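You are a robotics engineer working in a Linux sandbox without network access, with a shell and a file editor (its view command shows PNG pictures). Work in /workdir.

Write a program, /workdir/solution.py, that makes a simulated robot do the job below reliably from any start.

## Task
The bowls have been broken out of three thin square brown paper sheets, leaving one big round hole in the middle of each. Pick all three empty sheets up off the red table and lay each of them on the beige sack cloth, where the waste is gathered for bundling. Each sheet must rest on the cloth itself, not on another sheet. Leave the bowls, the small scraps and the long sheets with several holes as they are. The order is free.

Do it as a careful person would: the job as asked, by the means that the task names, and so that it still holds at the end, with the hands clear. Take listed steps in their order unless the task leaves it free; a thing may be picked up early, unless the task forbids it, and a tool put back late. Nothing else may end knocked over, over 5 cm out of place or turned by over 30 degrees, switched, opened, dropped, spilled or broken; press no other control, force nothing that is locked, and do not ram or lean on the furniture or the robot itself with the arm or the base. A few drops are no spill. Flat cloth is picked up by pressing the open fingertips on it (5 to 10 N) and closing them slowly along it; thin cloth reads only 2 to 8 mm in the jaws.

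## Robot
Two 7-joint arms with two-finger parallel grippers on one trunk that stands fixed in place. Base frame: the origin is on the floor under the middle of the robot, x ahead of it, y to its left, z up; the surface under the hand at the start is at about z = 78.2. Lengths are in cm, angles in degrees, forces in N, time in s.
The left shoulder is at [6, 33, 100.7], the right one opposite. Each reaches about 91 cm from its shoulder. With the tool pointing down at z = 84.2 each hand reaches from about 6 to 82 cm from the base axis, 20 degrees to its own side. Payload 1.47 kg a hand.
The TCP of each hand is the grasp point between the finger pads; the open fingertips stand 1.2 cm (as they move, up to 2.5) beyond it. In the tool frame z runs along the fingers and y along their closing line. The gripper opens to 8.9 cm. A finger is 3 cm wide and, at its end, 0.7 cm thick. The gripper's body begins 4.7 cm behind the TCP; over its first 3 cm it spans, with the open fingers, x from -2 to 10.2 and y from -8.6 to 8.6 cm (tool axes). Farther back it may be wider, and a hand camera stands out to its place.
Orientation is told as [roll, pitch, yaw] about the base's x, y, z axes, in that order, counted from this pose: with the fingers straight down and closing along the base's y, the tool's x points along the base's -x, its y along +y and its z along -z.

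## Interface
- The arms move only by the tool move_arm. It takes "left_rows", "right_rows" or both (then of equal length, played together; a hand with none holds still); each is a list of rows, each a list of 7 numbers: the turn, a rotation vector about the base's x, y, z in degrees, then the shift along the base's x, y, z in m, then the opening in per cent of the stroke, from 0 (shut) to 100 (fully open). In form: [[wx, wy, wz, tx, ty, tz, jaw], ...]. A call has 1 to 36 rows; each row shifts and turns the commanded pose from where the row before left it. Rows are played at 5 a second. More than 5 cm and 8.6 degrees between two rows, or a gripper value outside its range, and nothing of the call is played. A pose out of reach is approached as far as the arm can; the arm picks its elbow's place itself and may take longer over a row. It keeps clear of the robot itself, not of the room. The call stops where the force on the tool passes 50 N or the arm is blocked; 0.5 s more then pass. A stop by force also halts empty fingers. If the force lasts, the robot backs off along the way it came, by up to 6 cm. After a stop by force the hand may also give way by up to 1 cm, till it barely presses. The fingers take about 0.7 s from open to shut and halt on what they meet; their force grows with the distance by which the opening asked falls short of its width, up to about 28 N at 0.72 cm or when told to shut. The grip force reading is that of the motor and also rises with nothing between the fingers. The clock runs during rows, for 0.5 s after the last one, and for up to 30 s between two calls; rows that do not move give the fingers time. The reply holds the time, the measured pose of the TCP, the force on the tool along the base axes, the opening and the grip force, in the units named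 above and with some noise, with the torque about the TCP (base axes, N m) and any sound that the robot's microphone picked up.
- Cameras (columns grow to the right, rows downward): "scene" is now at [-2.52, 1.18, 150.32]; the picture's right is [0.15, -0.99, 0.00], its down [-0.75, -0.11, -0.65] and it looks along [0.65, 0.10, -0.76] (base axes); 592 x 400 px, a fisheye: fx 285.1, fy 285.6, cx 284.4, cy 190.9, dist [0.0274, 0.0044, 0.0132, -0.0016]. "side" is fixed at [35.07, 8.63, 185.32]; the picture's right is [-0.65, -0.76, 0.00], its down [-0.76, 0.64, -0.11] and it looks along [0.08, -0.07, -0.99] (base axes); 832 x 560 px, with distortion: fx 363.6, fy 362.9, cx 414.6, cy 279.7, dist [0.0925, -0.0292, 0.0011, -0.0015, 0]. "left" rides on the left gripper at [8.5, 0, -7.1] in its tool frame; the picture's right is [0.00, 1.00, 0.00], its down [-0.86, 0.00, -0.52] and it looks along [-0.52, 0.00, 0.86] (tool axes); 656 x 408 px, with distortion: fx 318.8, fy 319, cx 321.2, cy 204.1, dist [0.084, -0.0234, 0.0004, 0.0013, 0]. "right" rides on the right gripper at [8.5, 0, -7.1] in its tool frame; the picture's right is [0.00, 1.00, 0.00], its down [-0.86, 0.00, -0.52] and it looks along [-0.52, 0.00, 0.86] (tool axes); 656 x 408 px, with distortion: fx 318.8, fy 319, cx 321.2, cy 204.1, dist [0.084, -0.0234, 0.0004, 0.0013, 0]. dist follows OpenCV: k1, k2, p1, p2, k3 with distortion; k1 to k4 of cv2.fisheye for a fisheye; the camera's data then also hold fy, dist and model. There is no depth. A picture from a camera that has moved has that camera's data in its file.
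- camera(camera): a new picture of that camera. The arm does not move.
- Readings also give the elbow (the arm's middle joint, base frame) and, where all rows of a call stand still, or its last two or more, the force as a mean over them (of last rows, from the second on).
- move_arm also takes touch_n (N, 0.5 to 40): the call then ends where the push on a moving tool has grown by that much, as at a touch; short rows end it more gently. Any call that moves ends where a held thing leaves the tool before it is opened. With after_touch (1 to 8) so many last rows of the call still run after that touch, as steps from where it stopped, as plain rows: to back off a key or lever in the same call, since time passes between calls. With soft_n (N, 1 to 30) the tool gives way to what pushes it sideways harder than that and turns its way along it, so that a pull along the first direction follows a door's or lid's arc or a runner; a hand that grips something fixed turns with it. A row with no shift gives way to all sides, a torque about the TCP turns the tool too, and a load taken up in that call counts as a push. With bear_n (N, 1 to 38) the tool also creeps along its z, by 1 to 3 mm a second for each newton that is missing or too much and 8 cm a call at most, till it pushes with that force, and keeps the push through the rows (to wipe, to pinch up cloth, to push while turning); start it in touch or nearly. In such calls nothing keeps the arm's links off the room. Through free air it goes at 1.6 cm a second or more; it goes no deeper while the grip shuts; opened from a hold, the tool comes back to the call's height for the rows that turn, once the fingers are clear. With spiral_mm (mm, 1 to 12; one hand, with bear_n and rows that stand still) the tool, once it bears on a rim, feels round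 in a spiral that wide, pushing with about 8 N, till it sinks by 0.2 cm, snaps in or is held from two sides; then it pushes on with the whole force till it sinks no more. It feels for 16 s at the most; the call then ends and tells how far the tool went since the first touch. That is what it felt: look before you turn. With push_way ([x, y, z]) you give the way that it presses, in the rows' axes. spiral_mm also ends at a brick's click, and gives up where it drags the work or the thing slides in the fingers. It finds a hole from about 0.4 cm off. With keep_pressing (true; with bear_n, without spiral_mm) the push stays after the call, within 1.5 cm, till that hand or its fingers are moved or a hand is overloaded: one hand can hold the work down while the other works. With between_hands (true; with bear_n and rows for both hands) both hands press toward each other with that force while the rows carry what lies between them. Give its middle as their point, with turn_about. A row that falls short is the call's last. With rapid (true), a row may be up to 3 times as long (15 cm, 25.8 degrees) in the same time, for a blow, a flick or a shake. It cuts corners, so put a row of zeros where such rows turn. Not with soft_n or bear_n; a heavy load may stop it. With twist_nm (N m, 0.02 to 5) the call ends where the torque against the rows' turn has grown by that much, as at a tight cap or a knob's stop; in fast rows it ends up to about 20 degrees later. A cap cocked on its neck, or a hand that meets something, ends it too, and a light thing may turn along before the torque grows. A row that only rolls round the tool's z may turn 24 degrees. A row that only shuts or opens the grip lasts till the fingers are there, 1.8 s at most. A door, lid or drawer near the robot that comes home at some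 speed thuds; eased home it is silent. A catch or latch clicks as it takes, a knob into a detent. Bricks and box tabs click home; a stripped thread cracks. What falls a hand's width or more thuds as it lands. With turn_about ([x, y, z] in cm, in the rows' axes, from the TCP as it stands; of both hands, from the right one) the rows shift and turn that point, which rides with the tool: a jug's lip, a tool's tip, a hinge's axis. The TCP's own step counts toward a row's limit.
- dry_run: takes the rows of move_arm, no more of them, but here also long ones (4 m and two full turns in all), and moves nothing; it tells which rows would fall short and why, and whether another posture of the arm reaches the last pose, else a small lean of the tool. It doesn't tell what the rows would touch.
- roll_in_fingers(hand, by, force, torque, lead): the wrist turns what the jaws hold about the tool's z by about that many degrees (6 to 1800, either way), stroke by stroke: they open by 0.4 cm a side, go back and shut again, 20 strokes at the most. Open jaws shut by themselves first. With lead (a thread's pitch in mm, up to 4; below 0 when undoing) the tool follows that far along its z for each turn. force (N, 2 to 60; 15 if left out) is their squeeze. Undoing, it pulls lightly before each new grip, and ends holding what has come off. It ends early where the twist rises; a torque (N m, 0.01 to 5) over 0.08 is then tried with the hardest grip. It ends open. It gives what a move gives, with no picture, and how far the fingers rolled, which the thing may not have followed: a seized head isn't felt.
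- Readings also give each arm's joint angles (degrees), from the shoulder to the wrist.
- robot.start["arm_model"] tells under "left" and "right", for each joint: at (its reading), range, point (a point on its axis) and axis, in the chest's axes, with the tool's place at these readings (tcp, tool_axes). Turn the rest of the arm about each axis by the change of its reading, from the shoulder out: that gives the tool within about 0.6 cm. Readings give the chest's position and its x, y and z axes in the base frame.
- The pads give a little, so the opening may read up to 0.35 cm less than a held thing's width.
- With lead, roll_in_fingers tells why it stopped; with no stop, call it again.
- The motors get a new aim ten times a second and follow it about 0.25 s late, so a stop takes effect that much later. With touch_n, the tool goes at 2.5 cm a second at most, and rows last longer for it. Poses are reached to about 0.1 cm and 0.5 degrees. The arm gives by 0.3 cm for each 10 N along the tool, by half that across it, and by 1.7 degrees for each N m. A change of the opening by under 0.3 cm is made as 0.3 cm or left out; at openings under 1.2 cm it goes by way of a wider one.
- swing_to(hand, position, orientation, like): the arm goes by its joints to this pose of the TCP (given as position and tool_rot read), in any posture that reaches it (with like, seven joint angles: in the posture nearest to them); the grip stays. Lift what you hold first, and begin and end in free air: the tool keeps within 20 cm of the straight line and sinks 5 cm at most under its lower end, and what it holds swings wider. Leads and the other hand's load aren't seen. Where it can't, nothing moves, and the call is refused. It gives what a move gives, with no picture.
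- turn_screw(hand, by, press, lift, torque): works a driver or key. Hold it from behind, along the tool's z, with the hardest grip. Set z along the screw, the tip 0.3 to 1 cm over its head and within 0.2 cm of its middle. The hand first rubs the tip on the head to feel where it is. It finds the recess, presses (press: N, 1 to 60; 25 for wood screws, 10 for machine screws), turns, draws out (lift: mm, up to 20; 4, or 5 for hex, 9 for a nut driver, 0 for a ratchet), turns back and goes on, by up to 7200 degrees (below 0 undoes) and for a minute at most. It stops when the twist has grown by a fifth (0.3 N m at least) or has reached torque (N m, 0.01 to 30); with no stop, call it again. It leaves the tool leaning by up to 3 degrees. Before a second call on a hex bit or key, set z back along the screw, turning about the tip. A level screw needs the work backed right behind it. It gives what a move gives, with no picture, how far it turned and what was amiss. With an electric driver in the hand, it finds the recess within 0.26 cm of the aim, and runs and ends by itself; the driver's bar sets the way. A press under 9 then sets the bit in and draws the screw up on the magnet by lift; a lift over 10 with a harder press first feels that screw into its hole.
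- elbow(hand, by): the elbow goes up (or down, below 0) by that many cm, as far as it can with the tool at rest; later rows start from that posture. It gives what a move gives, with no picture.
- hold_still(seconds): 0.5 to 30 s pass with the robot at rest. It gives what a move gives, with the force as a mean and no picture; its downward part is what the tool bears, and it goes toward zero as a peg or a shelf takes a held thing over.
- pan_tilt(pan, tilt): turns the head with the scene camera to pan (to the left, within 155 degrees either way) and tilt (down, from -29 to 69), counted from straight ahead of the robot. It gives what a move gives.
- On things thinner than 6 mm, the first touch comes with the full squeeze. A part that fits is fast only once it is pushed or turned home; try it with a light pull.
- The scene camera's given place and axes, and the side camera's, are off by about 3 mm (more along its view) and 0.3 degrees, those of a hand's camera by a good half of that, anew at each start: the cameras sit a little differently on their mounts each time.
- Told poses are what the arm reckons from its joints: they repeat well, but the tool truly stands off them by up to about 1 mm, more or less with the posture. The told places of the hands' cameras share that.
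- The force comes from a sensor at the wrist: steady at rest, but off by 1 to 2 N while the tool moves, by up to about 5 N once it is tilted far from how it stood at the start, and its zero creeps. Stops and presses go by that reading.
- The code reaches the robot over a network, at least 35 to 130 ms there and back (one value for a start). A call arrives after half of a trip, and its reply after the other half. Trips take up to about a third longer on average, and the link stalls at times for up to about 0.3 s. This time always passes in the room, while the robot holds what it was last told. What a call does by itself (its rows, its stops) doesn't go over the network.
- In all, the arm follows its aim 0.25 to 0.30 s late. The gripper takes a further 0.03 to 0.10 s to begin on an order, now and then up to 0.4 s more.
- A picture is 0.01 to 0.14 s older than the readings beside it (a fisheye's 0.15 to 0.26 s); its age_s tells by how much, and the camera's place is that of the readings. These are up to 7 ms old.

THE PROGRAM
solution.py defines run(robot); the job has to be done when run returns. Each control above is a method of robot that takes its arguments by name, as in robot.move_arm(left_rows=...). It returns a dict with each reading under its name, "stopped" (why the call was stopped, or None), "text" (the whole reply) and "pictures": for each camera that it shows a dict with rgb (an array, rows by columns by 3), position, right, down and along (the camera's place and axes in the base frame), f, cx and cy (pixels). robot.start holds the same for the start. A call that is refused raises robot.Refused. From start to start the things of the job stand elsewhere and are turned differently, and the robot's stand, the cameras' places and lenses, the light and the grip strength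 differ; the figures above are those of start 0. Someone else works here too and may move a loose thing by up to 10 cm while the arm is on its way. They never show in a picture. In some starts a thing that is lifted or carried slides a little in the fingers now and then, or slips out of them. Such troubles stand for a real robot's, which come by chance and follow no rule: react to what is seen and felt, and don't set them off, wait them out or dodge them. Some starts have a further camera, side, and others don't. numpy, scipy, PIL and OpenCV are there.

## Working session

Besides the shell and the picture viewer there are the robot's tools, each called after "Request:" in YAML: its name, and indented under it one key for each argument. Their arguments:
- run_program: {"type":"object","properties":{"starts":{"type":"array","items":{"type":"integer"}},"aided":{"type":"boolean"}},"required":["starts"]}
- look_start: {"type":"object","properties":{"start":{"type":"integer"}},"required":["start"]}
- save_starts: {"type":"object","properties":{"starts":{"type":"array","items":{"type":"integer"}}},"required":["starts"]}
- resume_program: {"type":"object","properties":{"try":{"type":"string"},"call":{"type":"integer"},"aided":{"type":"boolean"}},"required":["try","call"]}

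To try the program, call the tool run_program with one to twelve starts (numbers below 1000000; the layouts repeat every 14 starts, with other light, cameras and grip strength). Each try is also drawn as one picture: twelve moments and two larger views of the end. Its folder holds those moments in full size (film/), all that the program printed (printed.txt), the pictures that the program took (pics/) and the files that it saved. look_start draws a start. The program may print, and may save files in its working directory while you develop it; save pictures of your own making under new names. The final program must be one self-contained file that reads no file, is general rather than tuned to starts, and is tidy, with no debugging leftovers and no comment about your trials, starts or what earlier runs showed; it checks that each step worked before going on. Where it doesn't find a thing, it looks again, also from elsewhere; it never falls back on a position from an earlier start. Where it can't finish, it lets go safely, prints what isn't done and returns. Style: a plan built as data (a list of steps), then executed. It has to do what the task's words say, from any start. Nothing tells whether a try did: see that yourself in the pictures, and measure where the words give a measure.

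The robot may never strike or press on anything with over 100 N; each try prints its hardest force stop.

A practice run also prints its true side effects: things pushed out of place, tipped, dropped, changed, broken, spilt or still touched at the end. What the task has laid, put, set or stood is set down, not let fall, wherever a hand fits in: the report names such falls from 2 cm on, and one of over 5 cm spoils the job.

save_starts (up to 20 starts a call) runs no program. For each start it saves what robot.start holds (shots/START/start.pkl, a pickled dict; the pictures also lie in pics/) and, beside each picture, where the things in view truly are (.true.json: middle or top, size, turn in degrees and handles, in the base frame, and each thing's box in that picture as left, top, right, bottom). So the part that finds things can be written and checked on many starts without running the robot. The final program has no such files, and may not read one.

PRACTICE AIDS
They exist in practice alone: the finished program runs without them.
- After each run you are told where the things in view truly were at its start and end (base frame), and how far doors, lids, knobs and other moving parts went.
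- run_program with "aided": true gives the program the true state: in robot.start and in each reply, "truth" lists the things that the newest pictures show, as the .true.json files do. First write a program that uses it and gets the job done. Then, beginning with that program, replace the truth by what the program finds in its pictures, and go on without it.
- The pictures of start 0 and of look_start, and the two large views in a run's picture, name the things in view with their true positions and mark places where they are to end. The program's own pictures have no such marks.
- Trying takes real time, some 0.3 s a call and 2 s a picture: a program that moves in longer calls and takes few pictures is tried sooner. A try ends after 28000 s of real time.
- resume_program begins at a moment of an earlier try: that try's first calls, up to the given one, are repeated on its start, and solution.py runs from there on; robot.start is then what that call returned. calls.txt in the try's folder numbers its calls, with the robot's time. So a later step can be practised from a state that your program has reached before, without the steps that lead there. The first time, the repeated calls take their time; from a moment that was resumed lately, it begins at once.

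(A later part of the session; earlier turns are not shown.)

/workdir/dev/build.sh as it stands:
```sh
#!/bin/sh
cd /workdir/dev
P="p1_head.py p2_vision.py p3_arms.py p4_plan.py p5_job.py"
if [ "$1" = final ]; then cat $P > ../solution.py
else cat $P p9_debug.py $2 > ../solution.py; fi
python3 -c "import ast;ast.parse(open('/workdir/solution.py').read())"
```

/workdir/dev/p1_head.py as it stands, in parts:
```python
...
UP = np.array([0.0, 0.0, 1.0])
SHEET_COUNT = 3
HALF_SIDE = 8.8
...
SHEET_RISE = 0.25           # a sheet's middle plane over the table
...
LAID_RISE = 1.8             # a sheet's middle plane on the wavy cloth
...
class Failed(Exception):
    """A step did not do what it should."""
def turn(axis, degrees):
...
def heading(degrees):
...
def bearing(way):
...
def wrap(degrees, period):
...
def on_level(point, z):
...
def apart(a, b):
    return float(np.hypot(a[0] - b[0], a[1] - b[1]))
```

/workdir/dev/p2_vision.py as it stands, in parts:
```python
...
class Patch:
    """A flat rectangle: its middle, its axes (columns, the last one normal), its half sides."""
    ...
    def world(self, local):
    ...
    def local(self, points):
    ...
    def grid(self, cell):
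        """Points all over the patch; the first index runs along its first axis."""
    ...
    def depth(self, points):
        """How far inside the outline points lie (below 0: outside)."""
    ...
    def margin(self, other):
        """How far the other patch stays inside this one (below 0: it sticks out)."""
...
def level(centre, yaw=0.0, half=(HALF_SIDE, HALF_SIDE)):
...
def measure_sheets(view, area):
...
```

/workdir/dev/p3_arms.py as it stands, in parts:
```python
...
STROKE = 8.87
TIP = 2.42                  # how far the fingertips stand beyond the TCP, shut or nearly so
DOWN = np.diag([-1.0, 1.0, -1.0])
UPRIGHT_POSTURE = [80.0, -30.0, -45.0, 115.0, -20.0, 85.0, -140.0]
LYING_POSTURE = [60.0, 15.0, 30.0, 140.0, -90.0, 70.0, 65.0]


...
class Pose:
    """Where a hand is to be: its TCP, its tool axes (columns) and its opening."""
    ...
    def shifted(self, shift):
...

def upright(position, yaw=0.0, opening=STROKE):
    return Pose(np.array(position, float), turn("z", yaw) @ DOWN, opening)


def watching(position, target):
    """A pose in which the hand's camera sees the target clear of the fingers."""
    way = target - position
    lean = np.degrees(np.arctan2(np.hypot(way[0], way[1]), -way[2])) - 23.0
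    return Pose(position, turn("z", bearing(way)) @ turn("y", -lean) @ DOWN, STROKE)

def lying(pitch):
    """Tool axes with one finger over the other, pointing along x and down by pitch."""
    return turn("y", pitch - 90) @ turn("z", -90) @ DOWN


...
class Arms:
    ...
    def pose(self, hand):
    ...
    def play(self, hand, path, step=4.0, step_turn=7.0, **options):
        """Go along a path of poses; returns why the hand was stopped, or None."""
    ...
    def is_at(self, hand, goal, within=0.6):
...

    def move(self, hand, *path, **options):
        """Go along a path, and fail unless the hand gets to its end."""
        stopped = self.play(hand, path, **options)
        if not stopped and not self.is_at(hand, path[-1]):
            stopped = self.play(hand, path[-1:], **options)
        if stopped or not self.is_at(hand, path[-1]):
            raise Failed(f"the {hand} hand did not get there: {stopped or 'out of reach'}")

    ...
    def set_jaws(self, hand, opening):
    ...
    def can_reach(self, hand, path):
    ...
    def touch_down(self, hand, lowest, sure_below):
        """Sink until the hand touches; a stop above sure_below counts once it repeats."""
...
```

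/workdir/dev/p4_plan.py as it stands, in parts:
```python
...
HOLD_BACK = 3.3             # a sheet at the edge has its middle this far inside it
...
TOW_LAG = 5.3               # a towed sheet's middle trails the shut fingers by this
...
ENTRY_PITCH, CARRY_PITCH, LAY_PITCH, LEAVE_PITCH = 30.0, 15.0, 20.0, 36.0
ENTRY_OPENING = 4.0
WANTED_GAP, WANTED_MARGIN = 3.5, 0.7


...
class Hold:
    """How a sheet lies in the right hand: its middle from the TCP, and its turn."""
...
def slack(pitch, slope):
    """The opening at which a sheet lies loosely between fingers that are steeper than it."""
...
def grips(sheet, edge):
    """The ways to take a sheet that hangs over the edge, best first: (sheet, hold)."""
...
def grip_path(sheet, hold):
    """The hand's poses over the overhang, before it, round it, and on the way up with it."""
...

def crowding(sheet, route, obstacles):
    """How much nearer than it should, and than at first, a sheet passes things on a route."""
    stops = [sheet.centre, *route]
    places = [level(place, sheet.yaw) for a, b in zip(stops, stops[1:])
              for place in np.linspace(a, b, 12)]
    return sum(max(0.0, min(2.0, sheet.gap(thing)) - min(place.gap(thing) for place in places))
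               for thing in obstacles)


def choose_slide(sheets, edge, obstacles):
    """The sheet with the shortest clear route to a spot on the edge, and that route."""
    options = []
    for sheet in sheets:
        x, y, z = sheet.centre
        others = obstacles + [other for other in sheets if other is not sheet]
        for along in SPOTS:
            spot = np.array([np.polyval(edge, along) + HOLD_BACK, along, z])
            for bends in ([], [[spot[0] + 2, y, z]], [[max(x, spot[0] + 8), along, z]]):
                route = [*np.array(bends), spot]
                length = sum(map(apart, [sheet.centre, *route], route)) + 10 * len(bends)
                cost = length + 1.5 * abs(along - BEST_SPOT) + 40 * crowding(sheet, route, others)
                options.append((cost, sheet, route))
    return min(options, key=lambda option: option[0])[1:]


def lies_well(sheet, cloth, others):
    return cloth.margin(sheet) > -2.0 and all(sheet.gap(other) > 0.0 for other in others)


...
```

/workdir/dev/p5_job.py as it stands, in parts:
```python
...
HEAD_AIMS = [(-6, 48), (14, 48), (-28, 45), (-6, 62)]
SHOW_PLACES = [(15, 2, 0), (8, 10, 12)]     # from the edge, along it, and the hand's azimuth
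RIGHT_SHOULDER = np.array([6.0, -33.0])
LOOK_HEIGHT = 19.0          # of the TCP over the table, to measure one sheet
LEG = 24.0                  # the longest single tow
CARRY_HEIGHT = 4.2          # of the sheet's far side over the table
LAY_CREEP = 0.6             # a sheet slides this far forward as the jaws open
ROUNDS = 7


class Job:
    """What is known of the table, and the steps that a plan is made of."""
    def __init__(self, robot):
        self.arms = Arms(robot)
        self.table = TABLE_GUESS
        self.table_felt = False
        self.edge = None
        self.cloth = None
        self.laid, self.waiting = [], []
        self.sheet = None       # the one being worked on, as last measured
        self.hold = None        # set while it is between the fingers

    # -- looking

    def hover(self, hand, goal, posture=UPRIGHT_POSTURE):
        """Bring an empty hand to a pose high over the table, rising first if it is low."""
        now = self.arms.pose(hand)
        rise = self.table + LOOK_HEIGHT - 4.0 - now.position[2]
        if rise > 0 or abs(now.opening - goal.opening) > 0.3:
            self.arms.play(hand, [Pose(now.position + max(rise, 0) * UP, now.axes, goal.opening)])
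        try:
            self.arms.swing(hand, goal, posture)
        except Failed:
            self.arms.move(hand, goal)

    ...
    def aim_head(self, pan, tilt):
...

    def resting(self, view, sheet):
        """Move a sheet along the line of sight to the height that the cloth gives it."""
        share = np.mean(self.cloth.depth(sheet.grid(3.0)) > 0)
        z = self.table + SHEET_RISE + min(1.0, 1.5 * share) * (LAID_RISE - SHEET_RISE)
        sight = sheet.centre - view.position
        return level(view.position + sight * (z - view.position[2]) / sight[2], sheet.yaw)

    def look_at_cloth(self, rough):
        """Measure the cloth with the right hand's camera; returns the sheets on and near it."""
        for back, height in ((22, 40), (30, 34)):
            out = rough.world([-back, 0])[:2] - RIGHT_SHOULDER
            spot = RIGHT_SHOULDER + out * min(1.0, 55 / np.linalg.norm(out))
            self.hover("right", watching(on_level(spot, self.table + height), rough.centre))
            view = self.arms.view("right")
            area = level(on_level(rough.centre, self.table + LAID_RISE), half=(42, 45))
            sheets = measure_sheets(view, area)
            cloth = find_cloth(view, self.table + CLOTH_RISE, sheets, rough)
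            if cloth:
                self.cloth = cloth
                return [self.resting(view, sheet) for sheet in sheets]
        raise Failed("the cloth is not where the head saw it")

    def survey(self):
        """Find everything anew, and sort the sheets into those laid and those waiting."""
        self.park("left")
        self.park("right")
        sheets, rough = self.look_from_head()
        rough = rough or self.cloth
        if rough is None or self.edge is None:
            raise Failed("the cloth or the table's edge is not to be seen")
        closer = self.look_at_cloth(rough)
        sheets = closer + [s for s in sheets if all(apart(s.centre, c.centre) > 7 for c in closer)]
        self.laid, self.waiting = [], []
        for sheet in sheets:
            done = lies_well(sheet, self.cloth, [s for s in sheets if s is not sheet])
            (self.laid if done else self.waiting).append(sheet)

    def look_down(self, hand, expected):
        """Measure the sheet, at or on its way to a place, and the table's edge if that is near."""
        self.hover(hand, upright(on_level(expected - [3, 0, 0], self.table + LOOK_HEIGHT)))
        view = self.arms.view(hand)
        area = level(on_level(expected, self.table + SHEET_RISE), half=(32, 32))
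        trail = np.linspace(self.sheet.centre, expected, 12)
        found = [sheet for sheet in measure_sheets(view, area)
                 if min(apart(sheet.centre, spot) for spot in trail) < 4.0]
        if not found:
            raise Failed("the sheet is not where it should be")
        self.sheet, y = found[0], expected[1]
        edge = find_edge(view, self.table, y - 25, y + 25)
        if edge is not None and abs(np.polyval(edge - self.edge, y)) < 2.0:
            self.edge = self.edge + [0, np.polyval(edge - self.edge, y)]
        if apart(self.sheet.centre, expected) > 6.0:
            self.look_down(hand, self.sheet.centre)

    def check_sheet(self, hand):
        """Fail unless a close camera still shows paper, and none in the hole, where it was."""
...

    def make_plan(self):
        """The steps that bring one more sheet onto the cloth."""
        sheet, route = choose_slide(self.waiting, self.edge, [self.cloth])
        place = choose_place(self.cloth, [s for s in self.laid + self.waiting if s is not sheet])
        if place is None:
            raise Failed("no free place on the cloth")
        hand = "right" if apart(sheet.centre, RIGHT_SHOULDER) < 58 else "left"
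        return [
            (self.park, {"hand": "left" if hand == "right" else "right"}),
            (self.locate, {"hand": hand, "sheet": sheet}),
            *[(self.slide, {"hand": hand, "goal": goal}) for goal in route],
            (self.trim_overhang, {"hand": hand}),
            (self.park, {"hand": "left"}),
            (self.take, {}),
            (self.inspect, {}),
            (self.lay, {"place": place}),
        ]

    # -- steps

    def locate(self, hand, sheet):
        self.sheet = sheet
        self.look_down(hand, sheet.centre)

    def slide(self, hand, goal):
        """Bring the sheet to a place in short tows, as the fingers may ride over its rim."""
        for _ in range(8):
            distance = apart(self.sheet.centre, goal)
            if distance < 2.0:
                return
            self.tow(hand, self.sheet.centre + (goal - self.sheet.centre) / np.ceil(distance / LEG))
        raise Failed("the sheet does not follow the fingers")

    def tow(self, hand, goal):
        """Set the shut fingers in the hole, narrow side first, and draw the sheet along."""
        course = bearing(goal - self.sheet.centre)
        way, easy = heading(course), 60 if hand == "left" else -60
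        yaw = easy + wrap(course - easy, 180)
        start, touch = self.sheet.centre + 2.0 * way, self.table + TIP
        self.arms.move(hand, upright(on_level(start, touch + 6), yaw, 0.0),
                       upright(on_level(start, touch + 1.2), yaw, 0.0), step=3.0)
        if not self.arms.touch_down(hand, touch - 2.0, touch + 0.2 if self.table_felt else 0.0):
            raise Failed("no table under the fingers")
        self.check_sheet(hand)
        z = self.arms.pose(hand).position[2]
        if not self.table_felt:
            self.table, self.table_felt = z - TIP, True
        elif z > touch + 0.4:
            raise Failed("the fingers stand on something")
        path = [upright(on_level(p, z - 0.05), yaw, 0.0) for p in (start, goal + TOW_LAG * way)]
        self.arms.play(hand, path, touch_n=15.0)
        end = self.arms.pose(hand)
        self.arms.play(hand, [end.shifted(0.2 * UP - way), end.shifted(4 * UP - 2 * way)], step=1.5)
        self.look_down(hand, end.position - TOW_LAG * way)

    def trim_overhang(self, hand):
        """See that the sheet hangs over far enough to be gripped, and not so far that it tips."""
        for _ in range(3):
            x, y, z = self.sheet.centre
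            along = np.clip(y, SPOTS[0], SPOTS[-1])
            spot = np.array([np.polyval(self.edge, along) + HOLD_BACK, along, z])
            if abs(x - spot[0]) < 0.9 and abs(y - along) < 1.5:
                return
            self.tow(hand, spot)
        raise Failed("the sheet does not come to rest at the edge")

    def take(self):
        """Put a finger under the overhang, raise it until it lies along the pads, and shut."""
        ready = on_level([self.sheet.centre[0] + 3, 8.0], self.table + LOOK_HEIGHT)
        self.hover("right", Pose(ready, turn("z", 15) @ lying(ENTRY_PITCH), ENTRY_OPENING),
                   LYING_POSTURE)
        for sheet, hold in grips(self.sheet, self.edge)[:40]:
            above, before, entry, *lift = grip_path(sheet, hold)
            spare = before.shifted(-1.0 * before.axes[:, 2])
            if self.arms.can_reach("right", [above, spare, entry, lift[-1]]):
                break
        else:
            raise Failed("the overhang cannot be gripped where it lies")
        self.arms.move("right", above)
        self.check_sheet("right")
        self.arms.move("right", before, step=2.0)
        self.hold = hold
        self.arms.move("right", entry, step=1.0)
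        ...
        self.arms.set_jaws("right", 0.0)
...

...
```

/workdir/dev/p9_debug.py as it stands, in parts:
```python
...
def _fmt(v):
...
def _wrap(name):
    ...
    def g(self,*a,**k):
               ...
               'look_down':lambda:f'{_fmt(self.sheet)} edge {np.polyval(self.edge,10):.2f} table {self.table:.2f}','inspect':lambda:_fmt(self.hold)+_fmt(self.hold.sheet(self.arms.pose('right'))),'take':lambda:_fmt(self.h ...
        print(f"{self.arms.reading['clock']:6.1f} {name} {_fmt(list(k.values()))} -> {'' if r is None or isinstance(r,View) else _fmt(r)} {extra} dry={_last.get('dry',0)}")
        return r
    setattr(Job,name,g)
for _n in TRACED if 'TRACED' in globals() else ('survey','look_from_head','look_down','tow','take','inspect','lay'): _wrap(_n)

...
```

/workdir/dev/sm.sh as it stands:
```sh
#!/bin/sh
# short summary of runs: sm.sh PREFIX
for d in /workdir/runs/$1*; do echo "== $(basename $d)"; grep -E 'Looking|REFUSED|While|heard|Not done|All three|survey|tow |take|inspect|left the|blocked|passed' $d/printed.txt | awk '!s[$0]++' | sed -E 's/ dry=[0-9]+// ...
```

```bash
cd /workdir/dev; cat > t2.py <<'E'
for f in ('p1_head','p2_vision','p3_arms','p4_plan'): exec(open(f+'.py').read())
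edge=np.array([0,24.0])
for yaw in range(-45,45,5):
  s=''
  for dx in (-0.9,0,0.9):
    sheet=level([24+HOLD_BACK+dx,12,78.4],yaw)
    g=grips(sheet,edge)
    f=lambda o:f'az{o[0].yaw-o[1].yaw:3.0f} hy{o[1].yaw:4.0f} l{o[1].left:3.0f}'
    h=[o for o in g if o[1].yaw>=-12]
    s+=f' | {len(g):2d} {f(g[0]) if g else "-":18s} alt {f(h[0]) if h else "-":18s}'
  print(f'{yaw:4d}',s)
E
python3 t2.py; cd ..; grep -h "^ *[0-9.]* take" runs/018*/printed.txt runs/019*/printed.txt runs/021*/printed.txt | awk '{print $5,$6,$7,$10}' | tr '\n' ';'
```

```text
 -45  | 40 az 40 hy   5 l  0  alt az 40 hy   5 l  0  | 33 az 30 hy  15 l  0  alt az 30 hy  15 l  0  | 25 az 30 hy  15 l -1  alt az 30 hy  15 l -1 
 -40  | 33 az 40 hy  10 l  0  alt az 40 hy  10 l  0  | 28 az 30 hy  20 l  0  alt az 30 hy  20 l  0  | 22 az 25 hy  25 l  0  alt az 25 hy  25 l  0 
 -35  | 41 az 40 hy  15 l  0  alt az 40 hy  15 l  0  | 37 az 35 hy  20 l  0  alt az 35 hy  20 l  0  | 31 az 25 hy  30 l  0  alt az 25 hy  30 l  0 
 -30  | 41 az 40 hy  20 l  0  alt az 40 hy  20 l  0  | 37 az 35 hy  25 l  0  alt az 35 hy  25 l  0  | 33 az 30 hy  30 l  0  alt az 30 hy  30 l  0 
 -25  | 43 az 45 hy  20 l  0  alt az 45 hy  20 l  0  | 39 az  0 hy -25 l  0  alt az 35 hy  30 l  0  | 35 az  0 hy -25 l  0  alt az 30 hy  35 l  0 
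 -20  | 44 az  0 hy -20 l  0  alt az 45 hy  25 l  0  | 42 az  0 hy -20 l  0  alt az 40 hy  30 l  0  | 38 az  0 hy -20 l  0  alt az 35 hy  35 l  0 
 -15  | 47 az  0 hy -15 l  0  alt az 45 hy  30 l  0  | 45 az  0 hy -15 l  0  alt az 40 hy  35 l  0  | 41 az  0 hy -15 l  0  alt az 40 hy  35 l -1 
 -10  | 50 az  0 hy -10 l  0  alt az  0 hy -10 l  0  | 49 az  0 hy -10 l  0  alt az  0 hy -10 l  0  | 48 az  0 hy -10 l  0  alt az  0 hy -10 l  0 
  -5  | 53 az  0 hy  -5 l  0  alt az  0 hy  -5 l  0  | 53 az  0 hy  -5 l  0  alt az  0 hy  -5 l  0  | 51 az  0 hy  -5 l  0  alt az  0 hy  -5 l  0 
   0  | 62 az  0 hy   0 l  0  alt az  0 hy   0 l  0  | 60 az  0 hy   0 l  0  alt az  0 hy   0 l  0  | 60 az  0 hy   0 l  0  alt az  0 hy   0 l  0 
   5  | 69 az  5 hy   0 l  0  alt az  5 hy   0 l  0  | 69 az  5 hy   0 l  0  alt az  5 hy   0 l  0  | 40 az  5 hy   0 l  0  alt az  5 hy   0 l  0 
  10  | 78 az 10 hy  -0 l  0  alt az 10 hy  -0 l  0  | 68 az 10 hy  -0 l  0  alt az 10 hy  -0 l  0  | 34 az 10 hy  -0 l  0  alt az 10 hy  -0 l  0 
  15  | 78 az 15 hy   0 l  0  alt az 15 hy   0 l  0  | 59 az 15 hy   0 l  0  alt az 15 hy   0 l  0  | 35 az 15 hy   0 l  0  alt az 15 hy   0 l  0 
  20  | 72 az 20 hy  -0 l  0  alt az 20 hy  -0 l  0  | 54 az 20 hy  -0 l  0  alt az 20 hy  -0 l  0  | 36 az 15 hy   5 l  0  alt az 15 hy   5 l  0 
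  25  | 68 az 25 hy   0 l  0  alt az 25 hy   0 l  0  | 53 az 25 hy   0 l  0  alt az 25 hy   0 l  0  | 37 az 15 hy  10 l  0  alt az 15 hy  10 l  0 
  30  | 65 az 30 hy  -0 l  0  alt az 30 hy  -0 l  0  | 51 az 25 hy   5 l  0  alt az 25 hy   5 l  0  | 38 az 30 hy  -0 l -2  alt az 30 hy  -0 l -2 
  35  | 62 az 35 hy   0 l  0  alt az 35 hy   0 l  0  | 53 az 30 hy   5 l  0  alt az 30 hy   5 l  0  | 41 az 20 hy  15 l  0  alt az 20 hy  15 l  0 
  40  | 54 az 40 hy   0 l  0  alt az 40 hy   0 l  0  | 46 az 30 hy  10 l  0  alt az 30 hy  10 l  0  | 37 az 20 hy  20 l  0  alt az 20 hy  20 l  0 
H(8.2,0.0,1) az 5 dry=1;H(8.3,0.0,-5) az 0 dry=2;H(8.2,0.0,-2) az 5 dry=3;H(8.8,0.0,-20) az 16 dry=8;H(9.3,0.0,27) az 29 dry=9;H(8.2,0.0,-0) az 0 dry=10;H(8.2,0.0,-1) az -0 dry=1;H(8.3,0.0,-5) az 0 dry=2;H(8.2,0.0,2) az 5 dry=3;H(9.8,0.0,32) az 29 dry=1;H(8.2,0.0,1) az 25 dry=2;H(8.4,0.0,-11) az 0 dry=3;H(8.2,0.0,1) az 20 dry=1;H(8.6,0.0,-17) az 0 dry=2;H(8.4,0.0,-10) az 0 dry=3;H(8.2,0.0,-3) az 5 dry=1;H(8.8,0.0,21) az 34 dry=2;H(8.2,0.0,4) az 10 dry=5;H(9.4,0.0,28) az 29 dry=1;H(8.5,0.0,-14) az 1 dry=2;H(9.2,0.0,25) az 39 dry=3;H(8.2,0.0,-1) az 10 dry=1;H(8.2,0.0,0) az 25 dry=2;H(8.5,0.0,-14) az 0 dry=3;H(8.3,0.0,8) az 25 dry=1;H(8.2,0.0,0) az 10 dry=2;H(8.6,0.0,-17) az 1 dry=3;H(8.2,0.0,-3) az -0 dry=1;H(8.3,0.0,-8) az 0 dry=2;H(8.2,0.0,1) az -0 dry=3;H(8.2,0.0,-3) az 10 dry=1;H(8.4,0.0,-10) az 0 dry=2;H(8.2,0.0,-2) az 15 dry=3;H(8.3,0.0,6) az 5 dry=4;H(8.5,1.0,-8) az 25 dry=14;H(8.2,0.0,3) az 25 dry=15;H(8.2,0.0,-1) az -0 dry=1;H(8.2,0.0,-1) az -0 dry=2;H(8.2,0.0,-5) az -0 dry=3;H(8.2,0.0,4) az 25 dry=1;H(9.1,0.0,25) az 34 dry=2;H(8.3,0.0,9) az 30 dry=3;H(8.2,0.0,0) az 5 dry=1;H(8.3,0.0,-8) az 0 dry=2;H(8.2,0.0,-3) az 5 dry=3;H(8.9,0.0,-22) az 16 dry=8;H(9.0,0.0,23) az 34 dry=9;H(8.2,0.0,-0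) az -0 dry=10;H(8.2,0.0,0) az -0 dry=1;H(8.3,0.0,-8) az 0 dry=2;H(8.2,0.0,-2) az 5 dry=3;H(9.2,0.0,-26) az 1 dry=1;H(8.2,0.0,0) az 25 dry=2;H(8.3,0.0,-8) az 1 dry=3;H(8.3,0.0,5) az 15 dry=1;H(8.7,0.0,-18) az 0 dry=2;H(8.5,0.0,-15) az 21 dry=9;H(8.2,0.0,1) az -0 dry=1;H(8.2,0.0,-4) az 0 dry=2;H(8.2,0.0,-1) az 5 dry=3;
```

```bash
cd /workdir/dev; mkdir -p bak1; cp p[1-5]_*.py p9_debug.py bak1/; python3 - <<'E'
import re
def sub(f,a,b):
    s=open(f).read()
    assert s.count(a)==1,(f,a,s.count(a))
    open(f,'w').write(s.replace(a,b))

# ---- p3
sub('p3_arms.py','''DOWN = np.diag([-1.0, 1.0, -1.0])
''','''DOWN = np.diag([-1.0, 1.0, -1.0])
SHOULDERS = {"left": np.array([6.0, 33.0]), "right": np.array([6.0, -33.0])}
UPRIGHT_REACH = 62.0        # from a shoulder; farther out the hand has to lean
''')
sub('p3_arms.py','''def upright(position, yaw=0.0, opening=STROKE):
    return Pose(np.array(position, float), turn("z", yaw) @ DOWN, opening)


def watching(position, target):
    """A pose in which the hand's camera sees the target clear of the fingers."""
    way = target - position
''','''def upright(position):
    return Pose(np.array(position, float), DOWN, STROKE)


def watching(hand, spot, target):
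    """A pose at or short of a spot, from which the hand's camera sees past the fingers."""
    shoulder = on_level(SHOULDERS[hand], spot[2])
    position = shoulder + (spot - shoulder) * min(1.0, 55 / apart(spot, shoulder))
    way = target - position
''')
sub('p3_arms.py','''def lying(pitch):''','''def towing(hand, start, course):
    """Tool axes for a tow: upright and narrow side first, or leaning where that cannot reach."""
    side, out = 1 if hand == "left" else -1, start[:2] - SHOULDERS[hand]
    lean = min(2.2 * (np.linalg.norm(out) - UPRIGHT_REACH), 40.0)
    if lean <= 0:
        return turn("z", 60 * side + wrap(course - 60 * side, 180)) @ DOWN
    return turn("z", bearing(out)) @ turn("y", -lean) @ turn("z", 90 * side) @ DOWN


def lying(pitch):''')
sub('p3_arms.py','''    def move(self, hand, *path, **options):
        """Go along a path, and fail unless the hand gets to its end."""
        stopped = self.play(hand, path, **options)
        if not stopped and not self.is_at(hand, path[-1]):
            stopped = self.play(hand, path[-1:], **options)
        if stopped or not self.is_at(hand, path[-1]):
''','''    def follow(self, hand, path, **options):
        """Go along a path, with a second go at its end if the hand stays short of it."""
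        stopped = self.play(hand, path, **options)
        if not stopped and not self.is_at(hand, path[-1]):
            stopped = self.play(hand, path[-1:], **options)
        return stopped

    def move(self, hand, *path, **options):
        """Go along a path, and fail unless the hand gets to its end."""
        stopped = self.follow(hand, path, **options)
        if stopped or not self.is_at(hand, path[-1]):
''')
s=open('p3_arms.py').read().rstrip('\n')+'\n'; open('p3_arms.py','w').write(s)

# ---- p4
s=open('p4_plan.py').read()
s='\n\n'+s.lstrip('\n')
s=s[:s.index('def lies_well')]
s=s.replace('''WANTED_GAP, WANTED_MARGIN = 3.5, 0.7
''','''CARRY_HEIGHT = 4.2          # of the sheet's far side over the table
LAY_CREEP = 0.6             # a sheet slides this far forward as the jaws open
WANTED_GAP, WANTED_MARGIN = 3.5, 0.7
LEAST_MARGIN = -3.0         # the cloth's hem is not straight, so a corner may seem to stick out
REGIONS = [(1, -1), (-1, -1), (-0.45, 1), (-1, 1), (1, 1)]      # of the cloth, in order of use
''')
s=s.replace('''def crowding(''','''def lay_path(place, hold, table):
    """The hand's poses over a place, with the far side down, and lowering the near side."""
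    start, far = level(place.centre - LAY_CREEP * heading(place.yaw), place.yaw), table + 1.0
    lowering = [hold.tool(start, far, slope, pitch, slack(pitch, slope))
                for slope, pitch in ((14, 29), (9, LEAVE_PITCH))]
    return [hold.tool(start, table + CARRY_HEIGHT, LAY_PITCH), hold.tool(start, far, LAY_PITCH),
            *lowering]


def crowding(''')
s=s.replace('''def choose_slide(sheets, edge, obstacles):''','''def choose_slide(waiting, laid, edge, cloth):''')
s=s.replace('''    for sheet in sheets:
        x, y, z = sheet.centre
        others = obstacles + [other for other in sheets if other is not sheet]
''','''    for sheet in waiting:
        x, y, z = sheet.centre
        others = without(sheet, waiting + laid) + ([cloth] if cloth.gap(sheet) > -3.0 else [])
''')
s=s.replace('''            for bends in ([], [[spot[0] + 2, y, z]], [[max(x, spot[0] + 8), along, z]]):
''','''            inland = np.clip(x, spot[0] + 8, spot[0] + 16)
            for bends in ([], [[spot[0] + 2, y, z]], [[inland, along, z]]):
''')
s+='''def free_places(cloth, sheets, twists=(0, -6, 6, -12)):
    """Places on the cloth clear of the sheets, best first; far before near leaves the hand room."""
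    inset = np.minimum(np.array(cloth.half) - HALF_SIDE - WANTED_MARGIN, HALF_SIDE + WANTED_GAP)
    nudges = [np.array([a, b]) for a in np.arange(-2, 6.1, 0.5) for b in np.arange(-3, 4.1, 1.0)]
    nudges.sort(key=lambda nudge: np.abs(nudge).sum())

    def room(place):
        gap = min((place.gap(sheet) for sheet in sheets), default=np.inf)
        return min(gap / WANTED_GAP, (cloth.margin(place) + 2) / (WANTED_MARGIN + 2), 0.99)

    options = []
    for rank, region in enumerate(REGIONS):
        for twist in twists:
            place = max((level(cloth.world((inset - nudge) * region), cloth.yaw + twist)
                         for nudge in nudges), key=room)
            if room(place) > 0.2:
                options.append((0.6 * rank + 0.02 * abs(twist) - room(place)
                                - 10 * min(room(place), 0.5), place))
    return [place for _, place in sorted(options, key=lambda option: option[0])]


def leaves_room(cloth, laid):
    """Whether the sheets still to come find places beside those that are laid."""
    if len(laid) >= SHEET_COUNT:
        return True
    return any(leaves_room(cloth, [*laid, place]) for place in free_places(cloth, laid, [0])[:2])


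def sort_sheets(sheets, cloth):
    """Split the sheets into those that are well laid and those that have to be moved."""
    laid = [sheet for sheet in sheets if cloth.margin(sheet) > LEAST_MARGIN
            and all(sheet.gap(other) > 0.0 for other in without(sheet, sheets))]
    while laid and not leaves_room(cloth, laid):
        laid = without(min(laid, key=lambda sheet: apart(sheet.centre, cloth.centre)), laid)
    return laid, [sheet for sheet in sheets if not any(sheet is done for done in laid)]
'''
open('p4_plan.py','w').write(s)

sub('p1_head.py','''    return float(np.hypot(a[0] - b[0], a[1] - b[1]))
''','''    return float(np.hypot(a[0] - b[0], a[1] - b[1]))


def without(thing, things):
    return [other for other in things if other is not thing]
''')

# ---- p5
f='p5_job.py'
sub(f,'''RIGHT_SHOULDER = np.array([6.0, -33.0])
''','')
sub(f,'''CARRY_HEIGHT = 4.2          # of the sheet's far side over the table
LAY_CREEP = 0.6             # a sheet slides this far forward as the jaws open
ROUNDS = 7
''','''CLOTH_CLEARANCE = 0.8       # of towing fingers, so that the cloth is not drawn along
ROUNDS = 12
''')
sub(f,'''        self.hold = None        # set while it is between the fingers
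''','''        self.places = []        # where it may be laid
        self.hold = None        # set while it is between the fingers
''')
sub(f,'''    def hover(self, hand, goal, posture=UPRIGHT_POSTURE):
        """Bring an empty hand to a pose high over the table, rising first if it is low."""
        now = self.arms.pose(hand)
        rise = self.table + LOOK_HEIGHT - 4.0 - now.position[2]
        if rise > 0 or abs(now.opening - goal.opening) > 0.3:
            self.arms.play(hand, [Pose(now.position + max(rise, 0) * UP, now.axes, goal.opening)])
        try:
''','''    def rise(self, hand, opening):
        """Lift an empty hand clear of everything on the table."""
        now = self.arms.pose(hand)
        lift = self.table + LOOK_HEIGHT - 4.0 - now.position[2]
        if lift > 0 or abs(now.opening - opening) > 0.3:
            self.arms.play(hand, [Pose(now.position + max(lift, 0) * UP, now.axes, opening)])

    def hover(self, hand, goal, posture=UPRIGHT_POSTURE):
        """Bring an empty hand to a pose high over the table."""
        self.rise(hand, goal.opening)
        try:
''')
sub(f,'''            out = rough.world([-back, 0])[:2] - RIGHT_SHOULDER
            spot = RIGHT_SHOULDER + out * min(1.0, 55 / np.linalg.norm(out))
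            self.hover("right", watching(on_level(spot, self.table + height), rough.centre))
''','''            spot = on_level(rough.world([-back, 0]), self.table + height)
            self.hover("right", watching("right", spot, rough.centre))
''')
sub(f,'''        self.laid, self.waiting = [], []
        for sheet in sheets:
            done = lies_well(sheet, self.cloth, [s for s in sheets if s is not sheet])
            (self.laid if done else self.waiting).append(sheet)
''','''        self.laid, self.waiting = sort_sheets(sheets, self.cloth)
''')
sub(f,'''        self.hover(hand, upright(on_level(expected - [3, 0, 0], self.table + LOOK_HEIGHT)))
        view = self.arms.view(hand)
        area = level(on_level(expected, self.table + SHEET_RISE), half=(32, 32))
''','''        spot = on_level(expected - [3, 0, 0], self.table + LOOK_HEIGHT)
        near = apart(spot, SHOULDERS[hand]) < UPRIGHT_REACH
        self.hover(hand, upright(spot) if near else watching(hand, spot + 8 * UP, expected))
        view = self.arms.view(hand)
        area = level(on_level(expected, self.resting_height(level(expected))), half=(32, 32))
''')
sub(f,'''        self.sheet, y = found[0], expected[1]
''','''        self.sheet, y = self.resting(view, found[0]), expected[1]
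''')
sub(f,'''    def resting(self, view, sheet):
        """Move a sheet along the line of sight to the height that the cloth gives it."""
        share = np.mean(self.cloth.depth(sheet.grid(3.0)) > 0)
        z = self.table + SHEET_RISE + min(1.0, 1.5 * share) * (LAID_RISE - SHEET_RISE)
        sight = sheet.centre - view.position
''','''    def resting_height(self, sheet):
        share = np.mean(self.cloth.depth(sheet.grid(3.0)) > 0)
        return self.table + SHEET_RISE + min(1.0, 1.5 * share) * (LAID_RISE - SHEET_RISE)

    def resting(self, view, sheet):
        """Move a sheet along the line of sight to the height that the cloth gives it."""
        z, sight = self.resting_height(sheet), sheet.centre - view.position
''')
s=open(f).read()
a=s.index('    def make_plan'); b=s.index('    # -- steps')
s=s[:a]+'''    def make_plan(self):
        """The steps that bring one more sheet onto the cloth."""
        if not self.waiting:
            raise Failed("a sheet is not to be seen")
        sheet, route = choose_slide(self.waiting, self.laid, self.edge, self.cloth)
        self.places = free_places(self.cloth, without(sheet, self.laid + self.waiting))
        far_left = sheet.centre[1] > 10 and apart(sheet.centre, SHOULDERS["right"]) > 58
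        hand, other = ("left", "right") if far_left else ("right", "left")
        return [
            (self.park, {"hand": other}),
            (self.locate, {"hand": hand, "sheet": sheet}),
            *[(self.slide, {"hand": hand, "goal": goal}) for goal in route],
            (self.trim_overhang, {"hand": hand}),
            (self.park, {"hand": "left"}),
            (self.take, {}),
            (self.inspect, {}),
            (self.lay, {"places": self.places}),
        ]

'''+s[b:]
s=s.replace('for _ in range(8):\n            distance','for _ in range(10):\n            distance')
a=s.index('    def tow('); b=s.index('    def trim_overhang')
s=s[:a]+'''    def tow(self, hand, goal):
        """Set the shut fingers in the hole and draw the sheet along."""
        way = heading(bearing(goal - self.sheet.centre))
        start, touch = self.sheet.centre + 2.0 * way, self.table + TIP
        axes = towing(hand, start, bearing(way))
        on_cloth = self.cloth.depth(start) > -1.5

        def fingers(point, z):
            return Pose(on_level(point - TIP * axes[:, 2], z), axes, 0.0)

        self.arms.move(hand, fingers(start, touch + 6), fingers(start, touch + 1.2), step=3.0)
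        if not self.arms.touch_down(hand, touch - 2.0, touch + 0.2 if self.table_felt else 0.0):
            raise Failed("no table under the fingers")
        z = self.arms.pose(hand).position[2]
        if on_cloth:
            z += CLOTH_CLEARANCE
        else:
            self.check_footing(hand, z - TIP)
        path = [fingers(point, z - 0.05) for point in (start, goal + TOW_LAG * way)]
        self.arms.play(hand, path, touch_n=15.0)
        end = self.arms.pose(hand)
        self.arms.play(hand, [end.shifted(0.2 * UP - way), end.shifted(4 * UP - 2 * way)], step=1.5)
        self.look_down(hand, end.position + TIP * axes[:, 2] - TOW_LAG * way)

    def check_footing(self, hand, height):
        """Fail unless the fingers stand in the hole, on the table; the first touch gives its height."""
        self.check_sheet(hand)
        if not self.table_felt:
            self.table, self.table_felt = height, True
        elif height > self.table + 0.4:
            raise Failed("the fingers stand on something")

'''+s[b:]
a=s.index('    def take('); 
s=s[:a]+'''    def choose_grip(self):
        """A grip in reach, if possible one with which the hand also gets to the best place."""
        options = grips(self.sheet, self.edge)[:50]
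        for place in (self.places[0], None):
            for sheet, hold in options:
                above, before, entry, *lift = grip_path(sheet, hold)
                path = [above, before.shifted(-before.axes[:, 2]), entry, lift[-1]]
                if place:
                    slid = Hold(hold.ahead + 1.0, hold.left, hold.yaw - 5.0)
                    path += [self.showing(slid, *SHOW_PLACES[0]), *lay_path(place, slid, self.table)]
                if self.arms.can_reach("right", path):
                    return sheet, hold
        raise Failed("the overhang cannot be gripped where it lies")

    def take(self):
        """Put a finger under the overhang, raise it until it lies along the pads, and shut."""
        if not self.places:
            raise Failed("no free place on the cloth")
        ready = on_level([self.sheet.centre[0] + 3, 8.0], self.table + LOOK_HEIGHT)
        self.hover("right", Pose(ready, turn("z", 15) @ lying(ENTRY_PITCH), ENTRY_OPENING),
                   LYING_POSTURE)
        sheet, hold = self.choose_grip()
        above, before, entry, *lift = grip_path(sheet, hold)
        self.arms.move("right", above)
        self.check_sheet("right")
        self.arms.move("right", before, step=2.0)
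        self.hold = hold
        self.arms.move("right", entry, step=1.0)
        self.arms.move("right", *lift, step=0.8, step_turn=2.5)
        self.arms.set_jaws("right", 0.0)
        inward = level(sheet.centre + [2, 0, 0], sheet.yaw)
        self.carry(hold.tool(inward, self.table + CARRY_HEIGHT, CARRY_PITCH))

    def carry(self, pose):
        self.arms.move("right", pose, step=2.5, step_turn=5.0)

    def showing(self, hold, inward, along, azimuth):
        spot = level([np.polyval(self.edge, along) + inward, along, 0.0], azimuth + hold.yaw)
        return hold.tool(spot, self.table + CARRY_HEIGHT, CARRY_PITCH)

    def inspect(self):
        """Show the sheet to the head's camera, and measure how it lies in the fingers."""
        self.aim_head(*HEAD_AIMS[0])
        for show_place in SHOW_PLACES:
            self.carry(self.showing(self.hold, *show_place))
            tool = self.arms.pose("right")
            expected, plane = self.hold.sheet(tool), Hold(0.0, 0.0, 0.0).sheet(tool)
            area = Patch(expected.centre, plane.axes, (20, 20))
            for sheet in measure_sheets(self.arms.view("scene"), area):
                if apart(sheet.centre, expected.centre) < 5:
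                    self.hold = Hold(*plane.local(sheet.centre),
                                     wrap(bearing(plane.axes.T @ sheet.axes[:, 0]), 90))
                    return
        raise Failed("the sheet is not to be seen in the hand")

    def lay(self, places):
        """Set the far side down, lower the near side on the lower finger, and draw it out."""
        paths = (lay_path(place, self.hold, self.table) for place in places)
        path = next((path for path in paths if self.arms.can_reach("right", path)), None)
        if path is None:
            raise Failed("no free place is in reach")
        over, down, *lowering = path
        self.carry(over)
        self.arms.move("right", down, step=0.7)
        self.arms.set_jaws("right", slack(LAY_PITCH, LAY_PITCH))
        self.hold = None
        self.arms.follow("right", lowering, step=0.7, step_turn=2.5)
        back = -heading(bearing(down.axes[:, 2]))
        clear = lowering[-1].shifted(5.0 * back + 0.5 * UP)
        self.arms.follow("right", [clear], step=0.6)
        self.arms.follow("right", [clear.shifted(3 * back + 12 * UP)])

    def let_go(self):
        """After a failed step: leave no sheet in the air, and lift the hands clear."""
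        try:
            if self.hold and self.arms.opening["right"] == 0:
                held = self.hold.sheet(self.arms.pose("right"))
                self.lay([*self.places, level(held.centre, held.yaw)])
        except Failed as trouble:
            print(f"While setting the sheet down: {trouble}")
        if self.hold:
            self.hold = None
            self.arms.set_jaws("right", ENTRY_OPENING)
            now = self.arms.pose("right")
            self.arms.play("right", [now.shifted(-6 * now.axes[:, 2])], step=1.5)
        for hand in ("left", "right"):
            self.rise(hand, self.arms.opening[hand])


def run(robot):
    job = Job(robot)
    for rounds_left in range(ROUNDS, -1, -1):
        try:
            job.survey()
            if len(job.laid) >= SHEET_COUNT:
                print("All three sheets lie on the cloth, side by side.")
                return
            if rounds_left:
                for step, arguments in job.make_plan():
                    step(**arguments)
        except Failed as trouble:
            print(f"Looking again: {trouble}")
            job.let_go()
    print(f"Not done: only {len(job.laid)} of {SHEET_COUNT} sheets lie well on the cloth.")
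'''
open(f,'w').write(s)
E
sed -i "s/('survey','look_from_head','look_down','tow','take','inspect','lay')/('survey','look_from_head','look_down','tow','take','inspect','lay','let_go')/" p9_debug.py
python3 - <<'E'
s=open('/workdir/dev/p9_debug.py').read()
s=s.replace("{_fmt(list(k.values()))} ->","{_fmt([v[:1] if isinstance(v,list) else v for v in k.values()])} ->")
open('/workdir/dev/p9_debug.py','w').write(s)
E
./build.sh; cat > t3.py <<'E'
import time
for f in ('p1_head','p2_vision','p3_arms','p4_plan'): exec(open(f+'.py').read())
for half in ((20,24.7),(19,24),(18,23.5)):
  cloth=level([75.7,-25.9,78.7],-21,half)
  laid=[]
  for i in range(3):
    t=time.time(); ps=free_places(cloth,laid); t1=time.time(); ok=leaves_room(cloth,laid)
    print(half,i,ok,f'{t1-t:.2f} {time.time()-t1:.2f}',[(cloth.local(p.centre).round(1).tolist(),round(p.yaw)) for p in ps[:6]],len(ps))
    laid.append(ps[0])
cloth=level([75.7,-25.9,78.7],-21,(20,24.7))
for loc in ((0,0),(0,5),(5,-5),(-5,5),(-8,8),(3,-8),(0,12)):
    t=time.time(); print(loc,[len(x) for x in sort_sheets([level(cloth.world(loc),-15)],cloth)],round(time.time()-t,2))
E
python3 t3.py
```

```text
(20, 24.7) 0 True 0.06 0.14 [([10.5, -12.3], -21), ([9.5, -12.3], -27), ([9.5, -12.3], -15), ([8.5, -12.3], -33), ([-10.5, -12.3], -21), ([-9.5, -12.3], -27)] 20
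(20, 24.7) 1 True 0.19 0.13 [([-10.5, -12.3], -21), ([-10.5, -12.3], -27), ([-10.5, -11.3], -15), ([-4.7, 12.3], -21), ([-4.7, 12.3], -27), ([-4.7, 12.3], -15)] 16
(20, 24.7) 2 True 0.32 0.08 [([-4.7, 12.3], -21), ([-4.7, 12.3], -27), ([-4.7, 12.3], -15), ([-4.7, 12.3], -33), ([-10.5, 12.3], -21), ([-9.5, 12.3], -27)] 12
(19, 24) 0 True 0.06 0.14 [([9.5, -12.3], -21), ([8.5, -12.3], -27), ([8.5, -12.3], -15), ([7.5, -12.3], -33), ([-9.5, -12.3], -21), ([-8.5, -12.3], -27)] 20
(19, 24) 1 True 0.19 0.13 [([-10.5, -11.3], -21), ([-4.3, 12.3], -21), ([-4.3, 12.3], -27), ([-4.3, 12.3], -15), ([-4.3, 12.3], -33), ([-9.5, 12.3], -21)] 15
(19, 24) 2 True 0.32 0.08 [([-4.3, 12.3], -21), ([-4.3, 12.3], -27), ([-4.3, 12.3], -15), ([-4.3, 12.3], -33), ([-9.5, 12.3], -21), ([-8.5, 12.3], -27)] 12
(18, 23.5) 0 True 0.06 0.14 [([8.5, -12.3], -21), ([7.5, -12.3], -27), ([7.5, -12.3], -15), ([6.5, -12.3], -33), ([-8.5, -12.3], -21), ([-7.5, -12.3], -27)] 20
(18, 23.5) 1 True 0.19 0.13 [([-3.8, 12.3], -21), ([-3.8, 12.3], -27), ([-3.8, 12.3], -15), ([-3.8, 12.3], -33), ([-8.5, 12.3], -21), ([-7.5, 12.3], -27)] 13
(18, 23.5) 2 True 0.32 0.08 [([-10.5, -11.3], -21)] 1
(0, 0) [0, 1] 0.05
(0, 5) [1, 0] 0.13
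(5, -5) [1, 0] 0.2
(-5, 5) [1, 0] 0.13
(-8, 8) [1, 0] 0.13
(3, -8) [1, 0] 0.21
(0, 12) [1, 0] 0.13
```

```bash
cd /workdir/dev; python3 - <<'E'
def sub(f,a,b):
    s=open(f).read()
    assert s.count(a)==1,(f,a,s.count(a))
    open(f,'w').write(s.replace(a,b))
sub('p4_plan.py','def choose_slide(waiting, laid, edge, cloth):','def choose_slide(candidates, sheets, edge, cloth):')
sub('p4_plan.py','for sheet in waiting:\n        x, y, z','for sheet in candidates:\n        x, y, z')
sub('p4_plan.py','without(sheet, waiting + laid) +','without(sheet, sheets) +')
sub('p5_job.py','''        if not self.waiting:
            raise Failed("a sheet is not to be seen")
        sheet, route = choose_slide(self.waiting, self.laid, self.edge, self.cloth)
        self.places = free_places(self.cloth, without(sheet, self.laid + self.waiting))
''','''        sheets = self.laid + self.waiting
        movable = [s for s in self.waiting if free_places(self.cloth, without(s, sheets), [0])]
        if not movable:
            raise Failed("no further sheet is to be seen that has a free place on the cloth")
        sheet, route = choose_slide(movable, sheets, self.edge, self.cloth)
        self.places = free_places(self.cloth, without(sheet, sheets))
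''')
sub('p5_job.py','''        if not self.places:
            raise Failed("no free place on the cloth")
''','')
E
cat > e12.py <<'E'


_lay=Job.lay
_drop={'n':0}
def _dl(self,places):
    seed=int(self.arms.robot.start['pictures']['scene']['rgb'][::7,::7].sum())
    rng=np.random.default_rng(seed); k=rng.choice([0,0,1,2]); f=rng.uniform(0.35,0.85)
    _drop['n']+=1
    if _drop['n']-1==k:
        now=self.hold.sheet(self.arms.pose('right')); p=places[0]
        mid=level(now.centre+(p.centre-now.centre)*f, now.yaw+wrap(p.yaw-now.yaw,360)*f)
        self.carry(self.hold.tool(mid,self.table+CARRY_HEIGHT-1.0,LAY_PITCH))
        self.arms.set_jaws('right',6.0)
        here=self.arms.pose('right'); back=-heading(bearing(here.axes[:,2]))
        self.arms.play('right',[here.shifted(6*back+1.5*UP)],step=3.0)
        self.arms.set_jaws('right',0.0)
        print(f'DROPPED k={k} f={f:.2f} {_fmt(mid)}')
        raise Failed('test drop')
    return _lay(self,places)
Job.lay=_dl
E
sed -i 's/Looking|REFUSED/Looking|DROPPED|REFUSED/' sm.sh; ./build.sh debug e12.py
```

```text
(no output)
```

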